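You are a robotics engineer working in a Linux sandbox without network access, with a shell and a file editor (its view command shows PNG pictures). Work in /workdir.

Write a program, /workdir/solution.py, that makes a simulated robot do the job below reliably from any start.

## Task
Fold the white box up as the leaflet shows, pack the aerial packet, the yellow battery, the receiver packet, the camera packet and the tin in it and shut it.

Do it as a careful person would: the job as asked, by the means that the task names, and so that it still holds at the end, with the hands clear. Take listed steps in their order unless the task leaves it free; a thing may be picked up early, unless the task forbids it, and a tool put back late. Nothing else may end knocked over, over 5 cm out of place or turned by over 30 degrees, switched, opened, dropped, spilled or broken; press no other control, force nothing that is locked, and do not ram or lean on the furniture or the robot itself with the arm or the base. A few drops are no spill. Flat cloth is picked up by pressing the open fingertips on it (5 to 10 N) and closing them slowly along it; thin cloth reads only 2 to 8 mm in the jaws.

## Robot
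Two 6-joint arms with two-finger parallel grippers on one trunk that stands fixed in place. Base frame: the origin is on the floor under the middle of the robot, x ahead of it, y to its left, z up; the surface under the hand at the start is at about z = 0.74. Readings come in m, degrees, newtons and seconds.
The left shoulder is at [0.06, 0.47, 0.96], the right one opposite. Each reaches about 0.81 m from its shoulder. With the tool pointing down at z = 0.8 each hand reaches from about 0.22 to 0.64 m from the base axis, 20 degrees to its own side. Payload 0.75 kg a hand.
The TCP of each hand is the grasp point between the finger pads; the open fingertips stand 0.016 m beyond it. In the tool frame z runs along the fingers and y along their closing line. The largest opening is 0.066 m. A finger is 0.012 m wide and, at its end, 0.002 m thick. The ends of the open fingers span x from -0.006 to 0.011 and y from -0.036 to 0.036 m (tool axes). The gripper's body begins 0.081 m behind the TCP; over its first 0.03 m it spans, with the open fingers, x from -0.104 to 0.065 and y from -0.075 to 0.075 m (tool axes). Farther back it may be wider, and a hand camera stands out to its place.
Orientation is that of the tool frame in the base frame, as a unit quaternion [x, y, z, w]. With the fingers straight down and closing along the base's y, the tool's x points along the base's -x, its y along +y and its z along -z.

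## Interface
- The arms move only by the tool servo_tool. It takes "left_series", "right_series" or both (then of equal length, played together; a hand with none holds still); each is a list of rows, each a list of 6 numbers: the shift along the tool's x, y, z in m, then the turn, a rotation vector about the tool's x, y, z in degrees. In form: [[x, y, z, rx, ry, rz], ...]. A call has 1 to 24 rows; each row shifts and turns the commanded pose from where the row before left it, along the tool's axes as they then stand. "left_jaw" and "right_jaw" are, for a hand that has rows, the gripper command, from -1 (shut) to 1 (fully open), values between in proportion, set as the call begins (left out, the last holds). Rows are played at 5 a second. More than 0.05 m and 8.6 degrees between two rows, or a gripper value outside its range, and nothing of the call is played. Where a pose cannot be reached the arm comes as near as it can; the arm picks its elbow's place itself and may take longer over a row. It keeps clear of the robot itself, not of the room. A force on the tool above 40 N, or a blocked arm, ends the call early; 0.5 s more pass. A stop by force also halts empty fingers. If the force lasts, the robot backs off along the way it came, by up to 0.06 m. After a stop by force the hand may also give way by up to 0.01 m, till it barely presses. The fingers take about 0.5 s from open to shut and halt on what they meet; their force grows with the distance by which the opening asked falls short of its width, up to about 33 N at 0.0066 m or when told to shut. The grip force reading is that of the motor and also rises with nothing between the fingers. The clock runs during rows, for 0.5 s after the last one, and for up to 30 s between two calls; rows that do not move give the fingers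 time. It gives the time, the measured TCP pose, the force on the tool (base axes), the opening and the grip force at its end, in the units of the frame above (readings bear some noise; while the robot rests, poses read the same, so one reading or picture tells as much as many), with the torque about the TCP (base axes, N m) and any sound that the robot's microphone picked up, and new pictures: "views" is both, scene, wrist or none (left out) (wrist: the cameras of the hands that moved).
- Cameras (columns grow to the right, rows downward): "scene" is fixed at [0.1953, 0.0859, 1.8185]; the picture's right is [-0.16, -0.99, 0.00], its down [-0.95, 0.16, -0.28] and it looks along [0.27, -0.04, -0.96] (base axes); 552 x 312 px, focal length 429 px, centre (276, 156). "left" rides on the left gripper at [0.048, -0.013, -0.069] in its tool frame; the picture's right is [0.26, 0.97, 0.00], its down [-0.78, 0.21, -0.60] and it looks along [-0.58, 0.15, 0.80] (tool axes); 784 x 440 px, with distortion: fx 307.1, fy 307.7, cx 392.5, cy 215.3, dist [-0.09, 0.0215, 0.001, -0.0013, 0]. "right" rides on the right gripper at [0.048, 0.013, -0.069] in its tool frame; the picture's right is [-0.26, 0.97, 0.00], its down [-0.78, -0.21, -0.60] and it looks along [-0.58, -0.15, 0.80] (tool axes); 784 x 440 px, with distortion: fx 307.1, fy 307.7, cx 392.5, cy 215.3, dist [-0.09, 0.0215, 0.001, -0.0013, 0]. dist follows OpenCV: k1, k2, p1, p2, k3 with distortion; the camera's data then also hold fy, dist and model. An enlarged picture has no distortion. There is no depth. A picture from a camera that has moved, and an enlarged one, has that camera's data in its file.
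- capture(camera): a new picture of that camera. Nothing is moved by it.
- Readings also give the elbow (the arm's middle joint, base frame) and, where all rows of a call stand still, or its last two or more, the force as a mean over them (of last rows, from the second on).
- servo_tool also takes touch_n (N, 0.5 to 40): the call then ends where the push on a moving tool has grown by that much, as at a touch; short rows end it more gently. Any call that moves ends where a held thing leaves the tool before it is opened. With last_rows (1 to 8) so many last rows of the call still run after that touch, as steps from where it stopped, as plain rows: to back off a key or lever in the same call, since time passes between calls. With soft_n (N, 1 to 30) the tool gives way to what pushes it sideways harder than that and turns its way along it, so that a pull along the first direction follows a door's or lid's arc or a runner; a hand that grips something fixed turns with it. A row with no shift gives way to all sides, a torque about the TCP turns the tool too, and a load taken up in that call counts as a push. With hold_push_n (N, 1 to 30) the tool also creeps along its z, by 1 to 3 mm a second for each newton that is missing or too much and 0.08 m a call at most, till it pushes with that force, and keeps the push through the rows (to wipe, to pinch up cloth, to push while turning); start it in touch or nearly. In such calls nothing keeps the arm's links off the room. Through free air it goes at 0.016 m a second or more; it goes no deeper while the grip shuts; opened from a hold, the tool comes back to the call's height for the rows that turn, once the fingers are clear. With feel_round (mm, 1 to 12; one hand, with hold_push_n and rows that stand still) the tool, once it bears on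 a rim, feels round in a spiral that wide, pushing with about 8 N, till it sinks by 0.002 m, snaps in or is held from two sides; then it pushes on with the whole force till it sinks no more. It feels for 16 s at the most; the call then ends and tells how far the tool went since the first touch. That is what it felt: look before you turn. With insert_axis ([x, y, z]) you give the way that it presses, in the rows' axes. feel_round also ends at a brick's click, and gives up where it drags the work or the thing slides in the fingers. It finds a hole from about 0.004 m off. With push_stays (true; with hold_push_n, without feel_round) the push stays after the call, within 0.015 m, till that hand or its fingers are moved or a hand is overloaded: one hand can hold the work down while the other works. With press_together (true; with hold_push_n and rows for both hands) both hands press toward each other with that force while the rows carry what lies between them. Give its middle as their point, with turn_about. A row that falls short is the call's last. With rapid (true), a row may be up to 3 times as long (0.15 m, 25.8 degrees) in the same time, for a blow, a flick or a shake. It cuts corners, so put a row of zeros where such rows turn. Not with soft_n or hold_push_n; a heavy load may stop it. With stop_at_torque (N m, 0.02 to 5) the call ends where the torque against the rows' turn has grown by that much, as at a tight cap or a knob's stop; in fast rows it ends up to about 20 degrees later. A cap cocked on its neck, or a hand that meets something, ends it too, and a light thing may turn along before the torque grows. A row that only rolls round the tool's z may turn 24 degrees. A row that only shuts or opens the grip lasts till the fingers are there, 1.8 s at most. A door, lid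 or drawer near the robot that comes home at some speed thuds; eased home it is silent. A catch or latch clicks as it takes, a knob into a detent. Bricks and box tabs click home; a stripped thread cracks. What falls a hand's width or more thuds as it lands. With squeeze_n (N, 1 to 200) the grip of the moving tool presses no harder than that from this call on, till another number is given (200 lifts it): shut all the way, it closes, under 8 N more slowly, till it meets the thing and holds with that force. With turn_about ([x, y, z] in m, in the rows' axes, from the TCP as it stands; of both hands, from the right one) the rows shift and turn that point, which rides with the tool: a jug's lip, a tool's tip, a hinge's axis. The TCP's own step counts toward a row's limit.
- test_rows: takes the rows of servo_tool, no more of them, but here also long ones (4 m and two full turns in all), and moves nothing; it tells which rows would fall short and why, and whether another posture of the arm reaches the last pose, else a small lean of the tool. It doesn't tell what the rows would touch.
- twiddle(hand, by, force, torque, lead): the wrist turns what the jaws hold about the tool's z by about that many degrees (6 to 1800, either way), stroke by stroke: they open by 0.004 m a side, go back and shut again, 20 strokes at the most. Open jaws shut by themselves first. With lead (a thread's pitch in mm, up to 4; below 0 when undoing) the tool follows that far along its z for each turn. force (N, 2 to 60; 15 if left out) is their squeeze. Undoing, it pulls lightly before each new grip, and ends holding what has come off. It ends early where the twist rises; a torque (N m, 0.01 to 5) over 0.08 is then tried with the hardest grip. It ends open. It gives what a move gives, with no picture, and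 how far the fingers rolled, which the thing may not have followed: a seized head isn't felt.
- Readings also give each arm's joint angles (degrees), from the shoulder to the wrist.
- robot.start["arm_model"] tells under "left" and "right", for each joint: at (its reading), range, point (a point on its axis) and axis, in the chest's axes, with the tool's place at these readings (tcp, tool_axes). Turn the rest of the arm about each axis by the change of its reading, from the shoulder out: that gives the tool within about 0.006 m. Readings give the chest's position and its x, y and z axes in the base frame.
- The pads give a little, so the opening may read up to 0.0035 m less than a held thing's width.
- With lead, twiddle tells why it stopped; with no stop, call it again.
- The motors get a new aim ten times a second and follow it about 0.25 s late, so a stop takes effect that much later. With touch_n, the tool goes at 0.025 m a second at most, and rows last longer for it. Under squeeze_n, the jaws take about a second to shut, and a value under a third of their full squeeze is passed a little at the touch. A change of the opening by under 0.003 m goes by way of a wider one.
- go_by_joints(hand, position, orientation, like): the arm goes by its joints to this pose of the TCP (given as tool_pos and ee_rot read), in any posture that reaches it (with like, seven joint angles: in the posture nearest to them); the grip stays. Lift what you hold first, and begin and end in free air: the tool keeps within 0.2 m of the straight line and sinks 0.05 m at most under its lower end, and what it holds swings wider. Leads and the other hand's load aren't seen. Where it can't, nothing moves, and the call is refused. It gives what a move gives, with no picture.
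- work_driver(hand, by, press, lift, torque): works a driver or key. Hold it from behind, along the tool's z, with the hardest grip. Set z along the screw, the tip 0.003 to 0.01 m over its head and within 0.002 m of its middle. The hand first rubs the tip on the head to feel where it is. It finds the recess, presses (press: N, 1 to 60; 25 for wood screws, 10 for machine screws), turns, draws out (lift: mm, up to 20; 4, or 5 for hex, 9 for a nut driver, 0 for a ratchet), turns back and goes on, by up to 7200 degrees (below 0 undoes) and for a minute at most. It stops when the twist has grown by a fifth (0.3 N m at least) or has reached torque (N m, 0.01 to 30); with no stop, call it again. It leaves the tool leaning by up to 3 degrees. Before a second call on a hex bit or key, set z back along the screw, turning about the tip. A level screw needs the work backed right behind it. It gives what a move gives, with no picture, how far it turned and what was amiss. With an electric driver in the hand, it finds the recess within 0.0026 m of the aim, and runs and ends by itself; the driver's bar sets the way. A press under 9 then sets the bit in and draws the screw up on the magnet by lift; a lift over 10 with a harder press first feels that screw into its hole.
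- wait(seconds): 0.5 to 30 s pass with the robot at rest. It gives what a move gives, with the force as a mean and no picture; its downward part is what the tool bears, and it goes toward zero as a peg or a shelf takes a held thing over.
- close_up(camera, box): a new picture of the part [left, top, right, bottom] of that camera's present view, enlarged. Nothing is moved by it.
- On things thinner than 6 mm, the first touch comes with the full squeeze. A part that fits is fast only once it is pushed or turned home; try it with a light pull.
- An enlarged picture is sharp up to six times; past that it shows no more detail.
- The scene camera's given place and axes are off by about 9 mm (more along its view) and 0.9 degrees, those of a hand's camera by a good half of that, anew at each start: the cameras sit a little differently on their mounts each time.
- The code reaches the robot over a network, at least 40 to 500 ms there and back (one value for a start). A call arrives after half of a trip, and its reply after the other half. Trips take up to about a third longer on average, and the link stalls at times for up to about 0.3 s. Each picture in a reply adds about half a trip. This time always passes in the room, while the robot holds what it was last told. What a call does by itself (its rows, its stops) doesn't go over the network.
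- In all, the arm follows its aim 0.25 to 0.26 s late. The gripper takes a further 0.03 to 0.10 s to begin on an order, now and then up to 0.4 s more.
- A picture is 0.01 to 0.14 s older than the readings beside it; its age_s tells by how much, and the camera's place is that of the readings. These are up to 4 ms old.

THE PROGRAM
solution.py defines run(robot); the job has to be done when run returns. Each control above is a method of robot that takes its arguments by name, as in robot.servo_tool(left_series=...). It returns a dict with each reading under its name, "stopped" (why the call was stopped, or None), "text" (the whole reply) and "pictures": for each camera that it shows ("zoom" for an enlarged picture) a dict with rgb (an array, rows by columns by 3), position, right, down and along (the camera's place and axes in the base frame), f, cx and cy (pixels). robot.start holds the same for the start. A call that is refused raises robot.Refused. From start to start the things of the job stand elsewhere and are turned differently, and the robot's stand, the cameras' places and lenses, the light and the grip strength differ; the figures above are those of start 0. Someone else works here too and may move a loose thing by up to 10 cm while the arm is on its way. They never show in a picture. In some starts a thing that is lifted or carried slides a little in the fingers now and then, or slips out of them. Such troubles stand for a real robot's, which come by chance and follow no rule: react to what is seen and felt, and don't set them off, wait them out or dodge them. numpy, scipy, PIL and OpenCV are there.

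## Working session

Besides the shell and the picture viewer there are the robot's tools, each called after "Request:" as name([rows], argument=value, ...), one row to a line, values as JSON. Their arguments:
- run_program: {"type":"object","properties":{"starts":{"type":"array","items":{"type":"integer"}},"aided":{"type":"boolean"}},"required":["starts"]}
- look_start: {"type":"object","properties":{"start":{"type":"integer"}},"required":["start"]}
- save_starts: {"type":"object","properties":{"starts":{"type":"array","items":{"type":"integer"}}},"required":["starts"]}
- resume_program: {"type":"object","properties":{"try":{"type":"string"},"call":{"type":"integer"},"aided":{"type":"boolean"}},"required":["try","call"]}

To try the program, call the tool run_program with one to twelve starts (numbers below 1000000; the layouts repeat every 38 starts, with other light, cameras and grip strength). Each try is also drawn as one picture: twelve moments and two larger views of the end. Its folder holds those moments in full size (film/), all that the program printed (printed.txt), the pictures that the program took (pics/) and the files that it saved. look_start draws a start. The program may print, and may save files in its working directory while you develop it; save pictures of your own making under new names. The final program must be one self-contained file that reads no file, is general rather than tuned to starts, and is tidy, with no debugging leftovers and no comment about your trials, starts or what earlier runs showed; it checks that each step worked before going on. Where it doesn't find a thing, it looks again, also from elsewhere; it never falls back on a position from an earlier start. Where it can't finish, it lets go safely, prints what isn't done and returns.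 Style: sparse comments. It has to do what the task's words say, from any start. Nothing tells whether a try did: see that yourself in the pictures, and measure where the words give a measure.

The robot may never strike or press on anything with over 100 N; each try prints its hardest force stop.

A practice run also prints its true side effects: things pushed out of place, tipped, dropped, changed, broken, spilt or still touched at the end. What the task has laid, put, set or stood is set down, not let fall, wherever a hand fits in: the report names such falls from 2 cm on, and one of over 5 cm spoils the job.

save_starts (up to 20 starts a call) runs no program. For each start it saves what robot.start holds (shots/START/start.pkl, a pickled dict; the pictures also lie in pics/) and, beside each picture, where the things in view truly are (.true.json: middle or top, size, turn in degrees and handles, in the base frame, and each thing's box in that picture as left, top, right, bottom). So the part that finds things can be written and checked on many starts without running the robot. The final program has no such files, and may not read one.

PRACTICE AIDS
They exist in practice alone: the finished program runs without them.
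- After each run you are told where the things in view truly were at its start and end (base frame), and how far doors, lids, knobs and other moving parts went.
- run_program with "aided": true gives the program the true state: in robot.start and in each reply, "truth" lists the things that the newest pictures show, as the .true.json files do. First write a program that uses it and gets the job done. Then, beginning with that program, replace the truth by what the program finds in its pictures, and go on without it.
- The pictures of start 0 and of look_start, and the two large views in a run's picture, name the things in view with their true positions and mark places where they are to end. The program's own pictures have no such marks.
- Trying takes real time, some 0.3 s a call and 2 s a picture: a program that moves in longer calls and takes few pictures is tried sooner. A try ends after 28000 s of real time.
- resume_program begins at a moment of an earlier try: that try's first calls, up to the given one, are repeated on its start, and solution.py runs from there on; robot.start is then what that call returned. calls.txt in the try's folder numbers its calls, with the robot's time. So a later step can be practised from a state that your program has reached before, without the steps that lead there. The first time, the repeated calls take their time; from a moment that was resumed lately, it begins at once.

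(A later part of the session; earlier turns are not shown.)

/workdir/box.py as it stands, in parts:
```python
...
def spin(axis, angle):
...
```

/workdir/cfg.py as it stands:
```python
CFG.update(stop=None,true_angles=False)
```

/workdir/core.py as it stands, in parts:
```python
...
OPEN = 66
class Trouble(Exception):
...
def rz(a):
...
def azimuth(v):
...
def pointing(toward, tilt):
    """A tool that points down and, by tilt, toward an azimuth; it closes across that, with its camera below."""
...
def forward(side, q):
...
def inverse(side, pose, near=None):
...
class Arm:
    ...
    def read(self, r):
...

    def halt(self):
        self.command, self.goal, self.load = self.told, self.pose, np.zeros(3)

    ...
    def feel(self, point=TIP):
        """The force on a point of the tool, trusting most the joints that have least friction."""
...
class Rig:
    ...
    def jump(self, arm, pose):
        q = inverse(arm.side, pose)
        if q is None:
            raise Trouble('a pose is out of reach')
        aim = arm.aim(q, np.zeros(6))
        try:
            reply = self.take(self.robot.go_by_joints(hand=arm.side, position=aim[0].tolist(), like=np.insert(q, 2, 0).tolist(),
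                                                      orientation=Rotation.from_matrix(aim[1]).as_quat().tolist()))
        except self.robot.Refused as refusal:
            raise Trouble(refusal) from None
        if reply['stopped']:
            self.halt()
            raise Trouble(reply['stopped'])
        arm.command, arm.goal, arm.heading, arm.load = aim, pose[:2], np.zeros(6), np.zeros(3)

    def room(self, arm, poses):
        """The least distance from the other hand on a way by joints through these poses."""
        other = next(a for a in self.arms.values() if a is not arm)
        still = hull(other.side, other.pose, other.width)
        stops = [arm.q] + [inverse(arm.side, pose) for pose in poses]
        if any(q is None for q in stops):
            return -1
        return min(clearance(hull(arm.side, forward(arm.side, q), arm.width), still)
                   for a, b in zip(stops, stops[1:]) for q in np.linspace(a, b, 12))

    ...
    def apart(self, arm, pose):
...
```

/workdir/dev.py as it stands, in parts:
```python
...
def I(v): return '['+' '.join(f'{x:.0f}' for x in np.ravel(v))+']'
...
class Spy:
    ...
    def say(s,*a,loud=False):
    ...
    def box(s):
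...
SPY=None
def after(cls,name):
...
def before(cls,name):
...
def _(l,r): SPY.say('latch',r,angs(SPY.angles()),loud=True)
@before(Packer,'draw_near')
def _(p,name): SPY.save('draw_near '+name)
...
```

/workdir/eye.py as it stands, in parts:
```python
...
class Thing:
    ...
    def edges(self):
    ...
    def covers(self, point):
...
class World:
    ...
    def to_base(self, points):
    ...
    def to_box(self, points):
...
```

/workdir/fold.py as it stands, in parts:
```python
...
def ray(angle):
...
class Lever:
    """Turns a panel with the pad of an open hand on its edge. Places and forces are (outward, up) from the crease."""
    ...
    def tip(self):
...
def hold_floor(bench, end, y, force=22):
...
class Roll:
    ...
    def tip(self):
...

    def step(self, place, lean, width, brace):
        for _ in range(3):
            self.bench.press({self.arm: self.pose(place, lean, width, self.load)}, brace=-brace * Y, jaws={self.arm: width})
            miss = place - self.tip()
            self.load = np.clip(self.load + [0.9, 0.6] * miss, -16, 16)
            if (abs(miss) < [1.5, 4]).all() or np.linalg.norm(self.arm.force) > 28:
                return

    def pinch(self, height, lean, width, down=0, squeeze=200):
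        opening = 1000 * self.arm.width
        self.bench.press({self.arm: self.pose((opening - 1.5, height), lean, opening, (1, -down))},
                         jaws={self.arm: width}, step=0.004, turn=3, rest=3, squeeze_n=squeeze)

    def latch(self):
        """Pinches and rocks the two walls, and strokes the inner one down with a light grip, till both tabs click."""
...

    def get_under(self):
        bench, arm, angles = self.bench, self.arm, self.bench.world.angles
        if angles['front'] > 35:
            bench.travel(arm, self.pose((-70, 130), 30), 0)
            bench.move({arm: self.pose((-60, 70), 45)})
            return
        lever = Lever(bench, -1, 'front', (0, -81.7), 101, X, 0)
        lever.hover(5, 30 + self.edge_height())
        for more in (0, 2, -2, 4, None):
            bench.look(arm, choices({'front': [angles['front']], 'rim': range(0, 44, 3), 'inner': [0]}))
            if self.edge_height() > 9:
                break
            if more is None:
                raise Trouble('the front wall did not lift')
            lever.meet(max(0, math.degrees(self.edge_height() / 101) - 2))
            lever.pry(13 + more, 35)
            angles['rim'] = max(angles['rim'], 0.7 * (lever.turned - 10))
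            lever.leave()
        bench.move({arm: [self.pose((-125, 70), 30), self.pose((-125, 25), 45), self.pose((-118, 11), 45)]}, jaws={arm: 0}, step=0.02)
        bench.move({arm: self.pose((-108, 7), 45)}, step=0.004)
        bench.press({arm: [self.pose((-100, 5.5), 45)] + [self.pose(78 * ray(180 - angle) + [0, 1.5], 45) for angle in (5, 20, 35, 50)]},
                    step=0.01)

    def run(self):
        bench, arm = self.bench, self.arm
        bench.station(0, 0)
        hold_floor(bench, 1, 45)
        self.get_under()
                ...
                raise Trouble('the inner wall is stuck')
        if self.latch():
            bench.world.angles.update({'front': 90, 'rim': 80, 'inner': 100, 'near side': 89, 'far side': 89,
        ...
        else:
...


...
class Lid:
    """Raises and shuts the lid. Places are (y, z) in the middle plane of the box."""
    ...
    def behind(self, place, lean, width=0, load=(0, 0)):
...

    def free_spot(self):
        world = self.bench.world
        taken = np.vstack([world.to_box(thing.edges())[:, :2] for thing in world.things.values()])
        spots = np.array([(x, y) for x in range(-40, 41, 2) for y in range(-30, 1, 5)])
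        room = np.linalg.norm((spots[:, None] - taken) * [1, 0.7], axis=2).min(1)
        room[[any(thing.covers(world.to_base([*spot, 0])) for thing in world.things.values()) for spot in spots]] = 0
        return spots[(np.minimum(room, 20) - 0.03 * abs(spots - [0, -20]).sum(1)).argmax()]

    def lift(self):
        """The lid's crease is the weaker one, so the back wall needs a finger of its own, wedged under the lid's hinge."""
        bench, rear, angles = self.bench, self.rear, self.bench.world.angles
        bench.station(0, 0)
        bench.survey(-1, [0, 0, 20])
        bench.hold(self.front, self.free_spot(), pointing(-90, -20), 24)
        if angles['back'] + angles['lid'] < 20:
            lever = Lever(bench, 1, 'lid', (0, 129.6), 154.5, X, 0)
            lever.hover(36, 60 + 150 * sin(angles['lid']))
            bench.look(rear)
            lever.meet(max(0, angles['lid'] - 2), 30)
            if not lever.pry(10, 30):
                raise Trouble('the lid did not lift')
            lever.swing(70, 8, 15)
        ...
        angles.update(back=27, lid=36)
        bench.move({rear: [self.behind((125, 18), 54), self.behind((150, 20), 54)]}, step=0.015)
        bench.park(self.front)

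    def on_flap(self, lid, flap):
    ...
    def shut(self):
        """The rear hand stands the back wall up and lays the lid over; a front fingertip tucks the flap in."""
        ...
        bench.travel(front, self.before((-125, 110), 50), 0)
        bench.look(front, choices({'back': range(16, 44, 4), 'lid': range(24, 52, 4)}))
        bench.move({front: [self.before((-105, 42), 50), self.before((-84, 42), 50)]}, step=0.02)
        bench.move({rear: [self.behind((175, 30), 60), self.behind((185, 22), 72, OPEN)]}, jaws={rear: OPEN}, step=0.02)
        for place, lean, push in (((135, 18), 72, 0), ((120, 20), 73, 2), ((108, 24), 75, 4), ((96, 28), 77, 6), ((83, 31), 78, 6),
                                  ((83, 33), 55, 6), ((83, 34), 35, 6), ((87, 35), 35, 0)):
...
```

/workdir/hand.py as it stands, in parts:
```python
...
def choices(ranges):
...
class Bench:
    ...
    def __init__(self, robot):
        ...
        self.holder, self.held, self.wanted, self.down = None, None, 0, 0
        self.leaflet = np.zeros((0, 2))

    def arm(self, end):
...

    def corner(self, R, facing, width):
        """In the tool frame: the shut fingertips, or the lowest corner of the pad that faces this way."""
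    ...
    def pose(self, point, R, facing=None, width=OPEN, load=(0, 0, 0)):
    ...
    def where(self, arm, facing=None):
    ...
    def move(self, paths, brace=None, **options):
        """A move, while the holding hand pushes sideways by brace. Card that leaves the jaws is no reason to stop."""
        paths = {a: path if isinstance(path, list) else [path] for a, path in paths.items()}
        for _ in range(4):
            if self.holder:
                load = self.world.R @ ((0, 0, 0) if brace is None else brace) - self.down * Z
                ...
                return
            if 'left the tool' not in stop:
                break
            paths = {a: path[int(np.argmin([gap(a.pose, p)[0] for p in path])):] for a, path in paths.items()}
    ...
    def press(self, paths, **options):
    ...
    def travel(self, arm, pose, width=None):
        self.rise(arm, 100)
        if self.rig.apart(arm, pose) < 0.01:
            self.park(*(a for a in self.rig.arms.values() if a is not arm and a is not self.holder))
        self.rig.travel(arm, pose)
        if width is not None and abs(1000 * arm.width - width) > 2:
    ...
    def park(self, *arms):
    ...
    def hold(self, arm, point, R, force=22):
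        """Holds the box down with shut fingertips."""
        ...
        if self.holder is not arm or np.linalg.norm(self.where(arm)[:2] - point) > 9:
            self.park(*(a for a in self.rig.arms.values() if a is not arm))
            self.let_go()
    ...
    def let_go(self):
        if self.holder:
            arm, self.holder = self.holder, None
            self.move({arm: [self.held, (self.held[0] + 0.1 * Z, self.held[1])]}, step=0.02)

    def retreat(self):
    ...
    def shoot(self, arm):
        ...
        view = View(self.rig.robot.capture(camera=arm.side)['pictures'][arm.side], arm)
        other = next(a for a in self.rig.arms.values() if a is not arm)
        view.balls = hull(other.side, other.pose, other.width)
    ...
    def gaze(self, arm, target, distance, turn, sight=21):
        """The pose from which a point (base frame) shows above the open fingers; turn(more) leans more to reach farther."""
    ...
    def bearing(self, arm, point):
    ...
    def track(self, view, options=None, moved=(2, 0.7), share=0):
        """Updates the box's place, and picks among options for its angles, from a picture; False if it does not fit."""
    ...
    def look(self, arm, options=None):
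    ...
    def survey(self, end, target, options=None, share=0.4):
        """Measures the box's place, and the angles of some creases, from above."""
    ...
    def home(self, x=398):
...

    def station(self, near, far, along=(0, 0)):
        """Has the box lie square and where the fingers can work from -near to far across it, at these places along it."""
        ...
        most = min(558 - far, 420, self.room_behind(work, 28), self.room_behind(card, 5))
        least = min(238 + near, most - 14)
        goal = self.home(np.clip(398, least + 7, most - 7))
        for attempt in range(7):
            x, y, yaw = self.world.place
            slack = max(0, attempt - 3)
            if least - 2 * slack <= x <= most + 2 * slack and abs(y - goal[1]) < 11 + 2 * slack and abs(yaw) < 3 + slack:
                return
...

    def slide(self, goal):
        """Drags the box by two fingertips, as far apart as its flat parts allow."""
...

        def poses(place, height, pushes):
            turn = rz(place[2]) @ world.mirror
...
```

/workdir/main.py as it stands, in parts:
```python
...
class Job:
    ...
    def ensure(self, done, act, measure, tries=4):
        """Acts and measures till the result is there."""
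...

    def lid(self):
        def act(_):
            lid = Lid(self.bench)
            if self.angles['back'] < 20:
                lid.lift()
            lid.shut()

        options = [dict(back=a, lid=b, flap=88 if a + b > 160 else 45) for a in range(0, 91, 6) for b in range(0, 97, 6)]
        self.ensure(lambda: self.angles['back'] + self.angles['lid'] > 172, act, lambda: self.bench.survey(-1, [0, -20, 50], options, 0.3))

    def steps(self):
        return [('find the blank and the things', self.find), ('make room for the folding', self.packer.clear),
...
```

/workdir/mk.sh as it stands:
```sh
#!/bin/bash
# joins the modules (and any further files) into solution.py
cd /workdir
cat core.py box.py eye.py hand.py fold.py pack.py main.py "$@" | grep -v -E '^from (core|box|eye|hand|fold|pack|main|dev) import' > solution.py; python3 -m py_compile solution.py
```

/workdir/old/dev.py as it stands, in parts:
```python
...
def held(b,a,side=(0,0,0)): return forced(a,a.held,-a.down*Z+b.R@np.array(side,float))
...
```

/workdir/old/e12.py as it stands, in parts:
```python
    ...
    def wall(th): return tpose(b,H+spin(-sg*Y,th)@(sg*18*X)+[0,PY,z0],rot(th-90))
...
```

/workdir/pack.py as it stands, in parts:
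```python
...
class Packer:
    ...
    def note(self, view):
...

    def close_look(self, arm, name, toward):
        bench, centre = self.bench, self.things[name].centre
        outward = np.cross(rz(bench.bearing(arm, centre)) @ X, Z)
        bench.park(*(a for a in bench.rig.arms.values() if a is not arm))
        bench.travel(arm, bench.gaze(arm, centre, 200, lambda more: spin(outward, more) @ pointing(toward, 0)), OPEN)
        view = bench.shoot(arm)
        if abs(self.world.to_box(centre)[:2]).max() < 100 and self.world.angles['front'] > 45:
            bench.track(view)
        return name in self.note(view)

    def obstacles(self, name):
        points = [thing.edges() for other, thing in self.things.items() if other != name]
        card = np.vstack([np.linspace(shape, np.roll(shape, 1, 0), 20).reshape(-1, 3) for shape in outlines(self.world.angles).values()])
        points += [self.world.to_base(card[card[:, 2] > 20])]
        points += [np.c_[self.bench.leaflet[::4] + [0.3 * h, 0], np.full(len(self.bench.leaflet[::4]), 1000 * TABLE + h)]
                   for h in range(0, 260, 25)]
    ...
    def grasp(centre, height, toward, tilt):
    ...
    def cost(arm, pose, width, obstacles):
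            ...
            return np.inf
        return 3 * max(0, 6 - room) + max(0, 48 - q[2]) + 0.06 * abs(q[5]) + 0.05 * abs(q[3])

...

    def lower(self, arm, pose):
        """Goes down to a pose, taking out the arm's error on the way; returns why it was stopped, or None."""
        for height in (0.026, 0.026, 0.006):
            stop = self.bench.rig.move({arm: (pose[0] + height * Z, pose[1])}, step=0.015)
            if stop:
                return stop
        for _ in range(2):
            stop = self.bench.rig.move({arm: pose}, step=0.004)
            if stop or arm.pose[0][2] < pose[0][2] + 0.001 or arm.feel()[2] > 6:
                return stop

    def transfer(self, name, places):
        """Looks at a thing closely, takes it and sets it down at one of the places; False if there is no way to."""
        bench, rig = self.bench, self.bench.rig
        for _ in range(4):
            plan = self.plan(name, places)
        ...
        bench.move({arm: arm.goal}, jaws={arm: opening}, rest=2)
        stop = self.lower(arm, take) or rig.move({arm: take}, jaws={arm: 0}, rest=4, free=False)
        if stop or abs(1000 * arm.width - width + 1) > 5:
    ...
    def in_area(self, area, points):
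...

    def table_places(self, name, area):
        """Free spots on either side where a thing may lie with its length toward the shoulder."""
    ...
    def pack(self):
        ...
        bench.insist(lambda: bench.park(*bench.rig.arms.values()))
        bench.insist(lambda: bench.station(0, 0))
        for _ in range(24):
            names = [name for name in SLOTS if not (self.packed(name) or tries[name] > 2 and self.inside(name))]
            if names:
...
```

```bash
cd /workdir && cat > ed.py <<'E'
def sub(f,a,b):
    s=open('/workdir/'+f).read(); assert s.count(a)==1,(f,s.count(a),a); open('/workdir/'+f,'w').write(s.replace(a,b))
def between(f,a,b,new):
    s=open('/workdir/'+f).read(); assert s.count(a)==1,(f,s.count(a),a); i=s.index(a); j=len(s) if b is None else s.index(b,i); open('/workdir/'+f,'w').write(s[:i]+new+s[j:])
E
python3 - <<'E'
from ed import *
sub('core.py','''        except self.robot.Refused as refusal:
            raise Trouble(refusal) from None
        if reply['stopped']:
''','''        except self.robot.Refused:
            stop = self.move({arm: [forward(arm.side, between) for between in np.linspace(arm.q, q, 12)[1:]]})
            if stop:
                raise Trouble(stop) from None
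            return
        if reply['stopped']:
''')
sub('hand.py',"        self.leaflet = np.zeros((0, 2))\n","        self.leaflet, self.nearest = np.zeros((0, 2)), 240\n")
sub('hand.py',"        for _ in range(4):\n            if self.holder:","        for _ in range(10):\n            if self.holder:")
sub('hand.py',"""            if 'left the tool' not in stop:
""","""            self.nearest += 5 * ('body' in stop)
            if 'left the tool' not in stop:
""")
sub('hand.py',"least = min(238 + near, most - 14)","least = min(self.nearest + near, most - 12)")
sub('hand.py',"goal = self.home(np.clip(398, least + 7, most - 7))","goal = self.home(np.clip(398, least + 6, most - 6))")
sub('hand.py',"def station(self, near, far, along=(0, 0)):","def station(self, near, far, along=(0, 0), ease=0):")
sub('hand.py',"            slack = max(0, attempt - 3)\n","            slack = ease + max(0, attempt - 3)\n")
sub('hand.py',"""            arm, self.holder = self.holder, None
            self.move({arm: [self.held, (self.held[0] + 0.1 * Z, self.held[1])]}, step=0.02)
""","""            arm, up = self.holder, (self.held[0] + 0.1 * Z, self.held[1])
            if self.rig.apart(arm, up) < 0.06:
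                self.park(self.other(arm))
            self.holder = None
            self.move({arm: [self.held, up]}, step=0.02)
""")
sub('hand.py',"""    def corner(self, R, facing, width):""","""    def other(self, arm):
        return self.rig.other(arm)

    def corner(self, R, facing, width):""")
sub('hand.py',"""        if self.rig.apart(arm, pose) < 0.01:
            self.park(*(a for a in self.rig.arms.values() if a is not arm and a is not self.holder))
""","""        if self.rig.apart(arm, pose) < 0.01 and not self.holder:
            self.park(self.other(arm))
""")
sub('core.py',"""    def halt(self):
        for arm in self.arms.values():""","""    def other(self, arm):
        return next(a for a in self.arms.values() if a is not arm)

    def halt(self):
        for arm in self.arms.values():""")
import re
for f in ('core.py','hand.py','pack.py'):
    s=open(f).read()
    s=s.replace("        other = next(a for a in self.arms.values() if a is not arm)","        other = self.other(arm)")
    s=s.replace("other = next(a for a in self.rig.arms.values() if a is not arm)","other = self.other(arm)")
    s=s.replace("self.park(*(a for a in self.rig.arms.values() if a is not arm))","self.park(self.other(arm))")
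    s=re.sub(r"bench.park\(\*\(a for a in (bench\.)?rig.arms.values\(\) if a is not arm\)\)","bench.park(bench.other(arm))",s)
    open(f,'w').write(s)
between('hand.py','    def slide(self, goal):','        def poses(place, height, pushes):','''    def free_spot(self):
        """A bare place on the floor of the box."""
        world = self.world
        taken = np.vstack([world.to_box(thing.edges())[:, :2] for thing in world.things.values()])
        spots = np.array([(x, y) for x in range(-40, 41, 2) for y in range(-30, 1, 5)])
        room = np.linalg.norm((spots[:, None] - taken) * [1, 0.7], axis=2).min(1)
        room[[any(thing.covers(world.to_base([*spot, 0])) for thing in world.things.values()) for spot in spots]] = 0
        return spots[(np.minimum(room, 20) - 0.03 * abs(spots - [0, -15]).sum(1)).argmax()]

    def slide(self, goal):
        """Drags the box by two fingertips, as far apart as its flat parts allow."""
        world, spots = self.world, {}
        self.let_go()
        for end, y, wide in ((1, *((302, 55) if world.angles['flap'] < 6 else (245, 45))), (-1, -160, 65)):
            arm = self.arm(end)
            point = np.array([np.clip(385 - world.to_base([0, y, 0])[0], -wide, wide), y, 0])
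            spots[arm] = point, pointing(self.bearing(arm, world.to_base(point)), 10)
        if world.angles['front'] > 6:
            spots[self.arm(-1)] = np.r_[self.free_spot(), 0], pointing(azimuth(world.R @ -Y), -20)

''')
between('fold.py','    def free_spot(self):','    def lift(self):','')
sub('fold.py','''        bench.station(0, 0)
        bench.survey(-1, [0, 0, 20])
        bench.hold(self.front, self.free_spot(), pointing(-90, -20), 24)''','''        bench.station(0, 0, ease=4)
        bench.hold(self.front, bench.free_spot(), pointing(-90, -20), 24)''')
sub('fold.py',"""        bench.look(front, choices({'back': range(16, 44, 4), 'lid': range(24, 52, 4)}))
""","")
sub('fold.py',"""        bench.move({rear: [self.behind((175, 30), 60), self.behind((185, 22), 72, OPEN)]}, jaws={rear: OPEN}, step=0.02)
""","""        if bench.where(rear)[2] > 60:
            bench.travel(rear, self.behind((330, 130), 40), 0)
            bench.move({rear: [self.behind((290, 58), 60), self.behind((220, 32), 60)]}, step=0.02)
        bench.move({rear: [self.behind((175, 30), 60), self.behind((185, 22), 72, OPEN)]}, jaws={rear: OPEN}, step=0.02)
""")
sub('fold.py',"""        bench.move({rear: [self.behind((125, 18), 54), self.behind((150, 20), 54)]}, step=0.015)
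        bench.park(self.front)
""","""        bench.move({rear: [self.behind((125, 18), 54), self.behind((150, 20), 54)]}, step=0.015)
        bench.let_go()
""")
between('main.py','    def lid(self):','    def steps(self):','''    def lid(self):
        def measure():
            self.bench.survey(-1, [0, -20, 50], options, 0.3)

        lid = Lid(self.bench)
        options = [dict(back=a, lid=b, flap=88 if a + b > 160 else 48) for a in range(0, 91, 6) for b in range(0, 97, 6)]
        self.ensure(lambda: self.angles['back'] > 16, lambda _: lid.lift(), measure)
        self.ensure(lambda: self.angles['back'] + self.angles['lid'] > 172, lambda _: lid.shut(), measure)

''')
between('fold.py','    def step(self, place, lean, width, brace):','    def pinch(self,','''    def step(self, leading, backing, brace=5, most=10):
        """Brings the two fingertips to their places, pushing by up to so many newtons."""
        lean, width = azimuth(leading - backing), min(OPEN, np.linalg.norm(leading - backing))
        for _ in range(3):
            self.bench.press({self.arm: self.pose(leading, lean, width, self.load)}, brace=-brace * Y, jaws={self.arm: width})
            miss = leading - self.tip()
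            self.load = np.clip(self.load + [0.9, 0.6] * miss, -most, most)
            if (abs(miss) < [1.5, 4]).all() or np.linalg.norm(self.arm.force) > 24:
                return

    @staticmethod
    def fingers(front, rolled, radius):
        """The places of a fingertip on the inner wall, so far from the rim, and of one that backs the front wall."""
        up = 180 - front
        leading = [0, 1.5] + 47.9 * ray(up) + 6.9 * ray(up - min(90, 0.85 * rolled))
        leading += radius * ray(up - rolled) + 1.5 * ray(up - rolled + 90)
        return leading, [0, 1.5] + np.interp(rolled, [45, 90, 135, 150], [36, 33, 25, 20]) * ray(up) + 1.8 * ray(up + 90)

''')
between('fold.py','    def get_under(self):','        lever = Lever(bench, -1, \'front\'','''    def get_under(self):
        bench, arm, angles = self.bench, self.arm, self.bench.world.angles
''')
between('fold.py','''    def run(self):
        bench, arm = self.bench, self.arm''','        if self.latch():','''    def stand_up(self):
        """Raises the front wall: by the inner wall while that is straight enough, else from behind."""
        bench, angles = self.bench, self.bench.world.angles
        front, rolled = angles['front'], angles['rim'] + angles['inner']
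        if front < 35:
            self.get_under()
            rolled = 36
        else:
            bench.travel(self.arm, self.pose((-70, 130), 30), 0 if rolled < 66 else OPEN)
            bench.move({self.arm: self.pose((-60, 70), 45) if rolled < 66 else self.pose((-40, 86), 70, OPEN)})
        angles.update(front=55, rim=45, inner=max(10, rolled - 45))
        if rolled < 66:
            for leading in (76 * ray(180 - angle) + [0, 1.5] for angle in (65, 80, 92)):
                self.step(leading, leading - 56 * ray(45), 3)
        else:
            for angle, lean, width in ((front - 10, 70, 66), (65, 70, 66), (78, 70, 66), (84, 60, 58), (84, 50, 50)):
                backing = self.fingers(angle, 45, 0)[1]
                self.step(backing + width * ray(lean), backing)
        return rolled

    def run(self):
        bench, arm = self.bench, self.arm
        bench.station(0, 0)
        hold_floor(bench, 1, 45)
        begun = self.stand_up()
        # Pressed fully upright, the front wall would jam the ears before the rim has pushed them down.
        for front, rolled, radius in ((84, 36, 30), (85, 50, 28), (85, 65, 27), (83, 78, 27), (80, 90, 27), (84, 96, 28),
                                      (89, 103, 29), (90, 118, 31), (90, 135, 32), (90, 150, 33)):
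            if rolled > min(begun - 12, 100):
                self.step(*self.fingers(front, rolled, radius), most=10 if rolled < 100 else 16)
            if rolled > 100 and np.linalg.norm(arm.force) > 35:
                raise Trouble('the inner wall is stuck')
''')
between('pack.py','    def close_look(self','    def obstacles(self','''    def close_look(self, arm, name, toward):
        """Whether the thing shows near its place; a second look leans away, as glare may hide it."""
        bench, centre = self.bench, self.things[name].centre
        outward = np.cross(rz(bench.bearing(arm, centre)) @ X, Z)
        bench.park(bench.other(arm))
        for lean in (0, 22):
            bench.travel(arm, bench.gaze(arm, centre, 200, lambda more: spin(outward, lean + more) @ pointing(toward, 0)), OPEN)
            view = bench.shoot(arm)
            if abs(self.world.to_box(centre)[:2]).max() < 100 and self.world.angles['front'] > 45:
                bench.track(view)
            if name in self.note(view):
                return True
        return False

''')
sub('pack.py',"return 3 * max(0, 6 - room) + max(0, 48 - q[2]) + 0.06","return 3 * max(0, 6 - room) + max(0, 48 - q[2]) + max(0, 15 - q[4]) + 0.06")
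between('pack.py','    def lower(self, arm, pose):','    def transfer(self','''    def lower(self, arm, pose):
        """Goes down to a pose or a touch, taking out the arm's error on the way; returns why it was stopped early, or None."""
        rig = self.bench.rig
        for height in (0.026, 0.026, 0.01):
            stop = rig.move({arm: (pose[0] + height * Z, pose[1])}, step=0.015)
            if stop:
                return stop
        free = arm.feel()[2]
        for height in (0.005, 0.002, 0, 0):
            if rig.move({arm: (pose[0] + height * Z, pose[1])}, step=0.003) or arm.feel()[2] > max(free, 0) + 6:
                break
            if arm.pose[0][2] < pose[0][2] + 0.0015:
                break

''')
sub('pack.py',"stop = self.lower(arm, take) or rig.move({arm: take}, jaws={arm: 0}, rest=4, free=False)","stop = self.lower(arm, take) or rig.move({arm: arm.goal}, jaws={arm: 0}, rest=4, free=False)")
sub('pack.py','''                    if room > 14 and edges[:, 0].min() > 280 and edges[:, 0].max() < 565 and abs(edges[:, 1]).max() < 505 \\
                            and not self.in_area(area, edges):
''','''                    on_table = edges[:, 0].min() > 280 and edges[:, 0].max() < 565 and abs(edges[:, 1]).max() < 505
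                    if room > 14 and on_table and not self.in_area(area, edges) and self.handy(arm, point, yaw):
''')
sub('pack.py','''    def table_places(self, name, area):''','''    def handy(self, arm, point, yaw):
        """Whether a thing that lay so could be taken with the tilt that reaching into the box needs."""
        q = inverse(arm.side, self.grasp(point + 11 * Z, 22, yaw, 28))
        return q is not None and q[4] > 14 and abs(q[3]) < 100

    def table_places(self, name, area):''')
sub('dev.py',"@before(Packer,'draw_near')","""@after(Packer,'lower')
def _(p,r,arm,pose): SPY.say('  lower',r,'miss',I(1000*(arm.pose[0]-pose[0])),'F',I(arm.feel()),f'w{1000*arm.width:.0f} at',I(1000*pose[0]))
@before(Packer,'draw_near')""")
E
python3 mock.py 24 33 20 26; grep -h "pry " runs/057*/log.txt | awk '{k=$3 $4; n[k]++; if($0~/False/) f[k]++} END{for(k in n) print k,n[k],f[k]}' | sort; for r in 13 31 20 24 0 1 26 33; do echo $r $(grep -E " pry " runs/057_start$r/log.txt | sed -E 's/.* pry ([a-z]+) ?([a-z]*) .*(True|False) turned (-?[0-9]+).*/\1\2:\4\3/; s/True/+/; s/False/-/'); done
```

```text
24 calls 711 time 1076 pictures 55 cpu 8 ['no truth for tin', 'no truth for tin'] transfers 7
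33 calls 747 time 1128 pictures 58 cpu 8 [] transfers 9
20 calls 737 time 1115 pictures 57 cpu 8 [] transfers 8
26 calls 897 time 1345 pictures 70 cpu 11 [] transfers 9
farside 17 1
farwing 15 1
flap(10, 5 
flap(17, 5 1
flap(19, 1 1
front(11, 1 1
front(13, 8 8
front(15, 3 3
lid(10, 5 
nearside 19 4
nearwing 12 1
13 farside:22+ farside:22+ nearside:21+ nearside:25+ front:30- farwing:23+ farwing:24+ nearwing:28+
31 farside:14- farside:24+ farside:23+ nearside:11- nearside:17- nearside:20+ nearside:21+ front:25- farwing:25+ farwing:22+
20 farside:22+ farside:24+ nearside:23+ nearside:24+ front:18- front:19- farwing:22+ farwing:23+ nearwing:21+ nearwing:24+ flap:15- flap:20- flap:23+ lid:32+
24 farside:24+ farside:21+ nearside:21+ nearside:24+ front:21- front:21- farwing:24+ farwing:22+ nearwing:20+ nearwing:21+ flap:21+ flap:22+ lid:32+
0 farside:21+ farside:23+ nearside:8- nearside:22+ nearside:22+ front:30- farwing:23+ farwing:22+ nearwing:21+ nearwing:25+ flap:20+ flap:23+ lid:32+
1 farside:27+ farside:25+ nearside:18- nearside:24+ front:25- farwing:19- farwing:25+ farwing:21+ nearwing:14- nearwing:21+ nearwing:22+ flap:21+ flap:22+ lid:33+
26 farside:23+ farside:25+ nearside:22+ nearside:23+ front:19- front:15- front:29-
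33 farside:24+ farside:20+ nearside:22+ nearside:24+ front:28- farwing:27+ farwing:20+ nearwing:22+ nearwing:21+ flap:23+ flap:23+ lid:32+  26: call 251 right ['platform 0'] ['fold_side:128', 'fold:103', 'meet:48']
  26: call 252 right ['platform -3'] ['fold_side:128', 'fold:103', 'meet:51']
  26: call 255 right ['platform -5'] ['fold_side:128', 'fold:103', 'meet:57']
  26: call 256 right ['platform -1'] ['fold_side:128', 'fold:104', 'pry:64']
  26: call 263 right ['platform 3'] ['fold_side:128', 'fold:107', 'leave:78']
```

```bash
cd /workdir && for r in runs/057*; do echo $r $(stat -c %y $r/log.txt | cut -c12-19) $(ls $r/pics | wc -l) $(tail -1 $r/calls.txt); done; ls -lt --time-style=full-iso ck | awk '{print $7}' | cut -c1-5 | head -200 | uniq -c | tr '\n' ' '; ./mk.sh dev.py
```

```text
runs/057_start0 14:22:33 120 737 1242.9 s go_by_joints
runs/057_start1 14:27:59 146 858 1436.0 s go_by_joints
runs/057_start13 14:15:49 96 526 855.9 s servo_tool
runs/057_start20 14:40:58 308 1335 2212.9 s go_by_joints
runs/057_start24 14:26:23 138 783 1416.0 s go_by_joints
runs/057_start26 14:19:15 146 825 1102.1 s go_by_joints
runs/057_start31 14:14:48 94 530 739.4 s go_by_joints
runs/057_start33 14:26:39 168 887 1435.1 s go_by_joints
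      1        1 14:40       2 14:37       1 14:35       1 14:34       1 14:32       1 14:31       1 14:30       1 14:29       1 14:28       1 14:27       3 14:26       2 14:25       3 14:24       4 14:23       6 14:22       5 14:21       4 14:20       4 14:19       6 14:18       8 14:17       9 14:16       7 14:15       8 14:14       8 14:13      16 14:12       9 14:11      11 14:10      15 14:09       5 14:08       8 14:07      14 14:05       6 14:04       4 14:03       1 13:31       1 13:30       3 13:29       3 13:28       2 13:27       2 13:26       3 13:25       3 13:24       3 13:23       1 13:22       1 13:21 
```

Request:
run_program(starts=[2,3,5,6,7,8,10,11,12,26,30,13], aided=true)

```text
start 2: the program ran to its end; ended at 1534 s after 829 calls; force stops 1, the hardest at 40 N; side effects: spares box flap is still touched; picture: runs/058_start2/film.png
truly, at the start (base frame, m): white box middle [0.436, -0.075, 0.741], turned -3.0 degrees; aerial packet middle [0.511, 0.369, 0.751], turned 101.0 degrees; white box inside top [0.436, -0.073, 0.743], turned -3.0 degrees; receiver packet middle [0.297, 0.25, 0.75], turned 78.0 degrees; camera packet middle [0.614, 0.237, 0.751], turned -15.0 degrees; tin middle [0.29, -0.359, 0.751], turned -37.0 degrees; white box front wall middle [0.429, -0.181, 0.741], turned to -0.0 degrees (shut 90.0, open 0.0); white box wall top middle [0.428, -0.208, 0.741], turned to -0.0 degrees (shut 90.0, open 0.0); white box left front ear middle [0.304, -0.175, 0.741], turned to -0.0 degrees (shut 90.0, open 0.0); white box inner wall middle [0.426, -0.235, 0.741], turned to -0.0 degrees (shut 90.0, open 0.0); white box left side middle [0.31, -0.068, 0.741], turned to 0.0 degrees (shut 90.0, open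 0.0); white box right front ear middle [0.555, -0.19, 0.741], turned to -0.0 degrees (shut 90.0, open 0.0); white box right side middle [0.561, -0.083, 0.741], turned to 0.0 degrees (shut 90.0, open 0.0); white box back wall middle [0.442, 0.03, 0.741], turned to -0.0 degrees (shut 90.0, open 0.0); white box left back ear middle [0.317, 0.037, 0.741], turned to 0.0 degrees (shut 90.0, open 0.0); white box left lid wing middle [0.333, 0.141, 0.741], turned to 0.0 degrees (shut 90.0, open 0.0)
truly, at the end (base frame, m): white box middle [0.392, -0.126, 0.744], turned 50.0 degrees; aerial packet middle [0.511, 0.369, 0.751], turned 101.0 degrees; white box inside top [0.391, -0.125, 0.746], turned 50.0 degrees; yellow battery middle [0.558, -0.365, 0.75], turned 48.0 degrees; receiver packet middle [0.347, 0.333, 0.75], turned 9.0 degrees; camera packet middle [0.614, 0.237, 0.751], turned -15.0 degrees; tin middle [0.349, -0.407, 0.751], turned -80.0 degrees; white box left front ear middle [0.405, -0.233, 0.774], turned to 88.0 degrees (shut 90.0, open 0.0); white box left side middle [0.326, -0.205, 0.768], turned to 84.8 degrees (shut 90.0, open 0.0); white box inner wall middle [0.458, -0.18, 0.8], turned to 75.8 degrees (shut 90.0, open 0.0); white box wall top middle [0.476, -0.195, 0.791], turned to 33.6 degrees (shut 90.0, open 0.0); white box front wall middle [0.466, -0.186, 0.767], turned to 54.1 degrees (shut 90.0, open 0.0); white box left back ear middle [0.282, -0.134, 0.768], turned to 87.2 degrees (shut 90.0, open 0.0); white box right lid wing middle [0.305, 0.096, 0.758], turned to 0.3 degrees (shut 90.0, open 0.0); white box right front ear middle [0.501, -0.118, 0.774], turned to 86.5 degrees (shut 90.0, open 0.0); white box back wall middle [0.311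, -0.059, 0.745], turned to 10.4 degrees (shut 90.0, open 0.0)
truly, parts that move: white box front wall turns from 90 (shut) to 0 (open) degrees: -0 at the start, -0.1 to 95.2 on the way, 54.1 at the end; white box wall top turns from 90 (shut) to 0 (open) degrees: -0 at the start, -0.6 to 60.3 on the way, 33.6 at the end; white box left front ear turns from 90 (shut) to 0 (open) degrees: -0 at the start, -14.8 to 161.6 on the way, 88 at the end; white box inner wall turns from 90 (shut) to 0 (open) degrees: -0 at the start, -0.6 to 126.9 on the way, 75.8 at the end; white box left side turns from 90 (shut) to 0 (open) degrees: 0 at the start, 0 to 141.6 on the way, 84.8 at the end; white box right front ear turns from 90 (shut) to 0 (open) degrees: -0 at the start, -9.8 to 163.1 on the way, 86.5 at the end; white box right side turns from 90 (shut) to 0 (open) degrees: 0 at the start, 0 to 139.3 on the way, 83.3 at the end; white box back wall turns from 90 (shut) to 0 (open) degrees: -0 at the start, -0 to 36.1 on the way, 10.4 at the end
 818   TRACK FAILED
 821   TRACK FAILED
 828 FAILED Trouble('it would not stay') ensure:1860 < front:1891 < run:2059

start 3: the program ran to its end; ended at 1158 s after 785 calls; force stops 0; side effects: none; picture: runs/058_start3/film.png
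truly, at the start (base frame, m): white box middle [0.372, -0.104, 0.741], turned -10.0 degrees; aerial packet middle [0.592, 0.356, 0.751], turned -15.0 degrees; white box inside top [0.372, -0.103, 0.743], turned -10.0 degrees; yellow battery middle [0.613, -0.311, 0.75], turned 46.0 degrees; receiver packet middle [0.421, 0.342, 0.75], turned -170.0 degrees; camera packet middle [0.3, 0.34, 0.751], turned -102.0 degrees; tin middle [0.309, -0.378, 0.751], turned 93.0 degrees; white box front wall middle [0.354, -0.208, 0.741], turned to -0.0 degrees (shut 90.0, open 0.0); white box left lid wing middle [0.294, 0.122, 0.741], turned to 0.0 degrees (shut 90.0, open 0.0); white box wall top middle [0.349, -0.235, 0.741], turned to -0.0 degrees (shut 90.0, open 0.0); white box left front ear middle [0.23, -0.188, 0.741], turned to -0.0 degrees (shut 90.0, open 0.0); white box left side middle [0.248, -0.083, 0.741], turned to 0.0 degrees (shut 90.0, open 0.0); white box inner wall middle [0.345, -0.262, 0.741], turned to -0.0 degrees (shut 90.0, open 0.0); white box left back ear middle [0.267, 0.021, 0.741], turned to 0.0 degrees (shut 90.0, open 0.0); white box lid middle [0.408, 0.099, 0.741], turned to 0.0 degrees (shut 90.0, open 0.0); white box back wall middle [0.39, 0.0, 0.741], turned to -0.0 degrees (shut 90.0, open 0.0)
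truly, at the end (base frame, m): white box middle [0.409, -0.062, 0.741], turned -4.0 degrees; white box inside top [0.409, -0.061, 0.743], turned -4.0 degrees; tin middle [0.466, -0.022, 0.754], turned 154.0 degrees; white box wall top middle [0.404, -0.141, 0.79], turned to 80.8 degrees (shut 90.0, open 0.0); white box front wall middle [0.404, -0.144, 0.766], turned to 89.5 degrees (shut 90.0, open 0.0); white box inner wall middle [0.404, -0.137, 0.767], turned to 98.2 degrees (shut 90.0, open 0.0); white box lid flap middle [0.404, -0.132, 0.763], turned to 84.9 degrees (shut 90.0, open 0.0); white box lid middle [0.409, -0.055, 0.786], turned to 94.9 degrees (shut 90.0, open 0.0); white box left side middle [0.307, -0.056, 0.766], turned to 89.6 degrees (shut 90.0, open 0.0); white box left lid wing middle [0.312, -0.051, 0.768], turned to 89.1 degrees (shut 90.0, open 0.0); white box right side middle [0.51, -0.069, 0.766], turned to 89.6 degrees (shut 90.0, open 0.0); white box right lid wing middle [0.506, -0.064, 0.768], turned to 90.9 degrees (shut 90.0, open 0.0); white box back wall middle [0.414, 0.02, 0.766], turned to 87.6 degrees (shut 90.0, open 0.0); white box right back ear middle [0.489, 0.011, 0.766], turned to 89.8 degrees (shut 90.0, open 0.0)
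truly, parts that move: white box front wall turns from 90 (shut) to 0 (open) degrees: -0 at the start, -0 to 92.4 on the way, 89.5 at the end; white box left lid wing turns from 90 (shut) to 0 (open) degrees: 0 at the start, 0 to 153.3 on the way, 89.1 at the end; white box wall top turns from 90 (shut) to 0 (open) degrees: -0 at the start, -0.1 to 98.4 on the way, 80.8 at the end; white box left front ear turns from 90 (shut) to 0 (open) degrees: -0 at the start, -12.1 to 163.7 on the way, 89.6 at the end; white box left side turns from 90 (shut) to 0 (open) degrees: 0 at the start, 0 to 140.3 on the way, 89.6 at the end; white box inner wall turns from 90 (shut) to 0 (open) degrees: -0 at the start, -1 to 110.9 on the way, 98.2 at the end; white box left back ear turns from 90 (shut) to 0 (open) degrees: 0 at the start, -12 to 163.3 on the way, 89.8 at the end; white box lid turns from 90 (shut) to 0 (open) degrees: 0 at the start, -0.3 to 94.9 on the way, 94.9 at the end
 784 DONE t=1156

start 5: the program ran to its end; ended at 1075 s after 735 calls; force stops 1, the hardest at 40 N; side effects: none; picture: runs/058_start5/film.png
truly, at the start (base frame, m): white box middle [0.38, 0.049, 0.741], turned 0.0 degrees; aerial packet middle [0.41, 0.491, 0.751], turned 1.0 degrees; white box inside top [0.38, 0.051, 0.743], turned 0.0 degrees; yellow battery middle [0.355, -0.265, 0.75], turned 160.0 degrees; receiver packet middle [0.634, 0.43, 0.75], turned -98.0 degrees; camera packet middle [0.463, 0.415, 0.751], turned 157.0 degrees; tin middle [0.563, -0.208, 0.751], turned -25.0 degrees; white box lid flap middle [0.382, 0.352, 0.741], turned to 0.0 degrees (shut 90.0, open 0.0); white box right lid wing middle [0.497, 0.258, 0.741], turned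 to 0.0 degrees (shut 90.0, open 0.0); white box lid middle [0.382, 0.256, 0.741], turned to 0.0 degrees (shut 90.0, open 0.0); white box left front ear middle [0.253, -0.057, 0.741], turned to -0.0 degrees (shut 90.0, open 0.0); white box left side middle [0.254, 0.051, 0.741], turned to 0.0 degrees (shut 90.0, open 0.0); white box front wall middle [0.379, -0.056, 0.741], turned to -0.0 degrees (shut 90.0, open 0.0); white box wall top middle [0.379, -0.084, 0.741], turned to -0.0 degrees (shut 90.0, open 0.0); white box inner wall middle [0.378, -0.111, 0.741], turned to -0.0 degrees (shut 90.0, open 0.0); white box right back ear middle [0.506, 0.154, 0.741], turned to 0.0 degrees (shut 90.0, open 0.0)
truly, at the end (base frame, m): white box middle [0.405, -0.051, 0.741], turned 4.0 degrees; aerial packet middle [0.41, 0.491, 0.751], turned 1.0 degrees; white box inside top [0.405, -0.049, 0.743], turned 4.0 degrees; yellow battery middle [0.358, -0.395, 0.75], turned 159.0 degrees; receiver packet middle [0.634, 0.43, 0.75], turned -98.0 degrees; camera packet middle [0.463, 0.415, 0.751], turned 157.0 degrees; tin middle [0.52, -0.333, 0.751], turned -73.0 degrees; white box wall top middle [0.413, -0.162, 0.783], turned to 33.6 degrees (shut 90.0, open 0.0); white box inner wall middle [0.412, -0.14, 0.795], turned to 73.1 degrees (shut 90.0, open 0.0); white box lid flap middle [0.385, 0.251, 0.742], turned to 0.0 degrees (shut 90.0, open 0.0); white box left front ear middle [0.336, -0.137, 0.768], turned to 84.4 degrees (shut 90.0, open 0.0); white box front wall middle [0.412, -0.147, 0.76], turned to 51.6 degrees (shut 90.0, open 0.0); white box lid middle [0.391, 0.155, 0.742], turned to -0.0 degrees (shut 90.0, open 0.0); white box left lid wing middle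 [0.276, 0.15, 0.742], turned to 0.1 degrees (shut 90.0, open 0.0); white box right front ear middle [0.486, -0.127, 0.769], turned to 83.9 degrees (shut 90.0, open 0.0); white box right lid wing middle [0.506, 0.166, 0.742], turned to 0.1 degrees (shut 90.0, open 0.0)
truly, parts that move: white box lid flap turns from 90 (shut) to 0 (open) degrees: 0 at the start, -0.1 to 0.1 on the way, 0 at the end; white box right lid wing turns from 90 (shut) to 0 (open) degrees: 0 at the start, 0 to 0.1 on the way, 0.1 at the end; white box lid turns from 90 (shut) to 0 (open) degrees: 0 at the start, -0.6 to 0 on the way, -0 at the end; white box left front ear turns from 90 (shut) to 0 (open) degrees: -0 at the start, -13.9 to 162.8 on the way, 84.4 at the end; white box left side turns from 90 (shut) to 0 (open) degrees: 0 at the start, 0 to 141.2 on the way, 84.5 at the end; white box front wall turns from 90 (shut) to 0 (open) degrees: -0 at the start, -0 to 91.9 on the way, 51.6 at the end; white box wall top turns from 90 (shut) to 0 (open) degrees: -0 at the start, -0.1 to 61.2 on the way, 33.6 at the end; white box inner wall turns from 90 (shut) to 0 (open) degrees: -0 at the start, -0 to 122.5 on the way, 73.1 at the end
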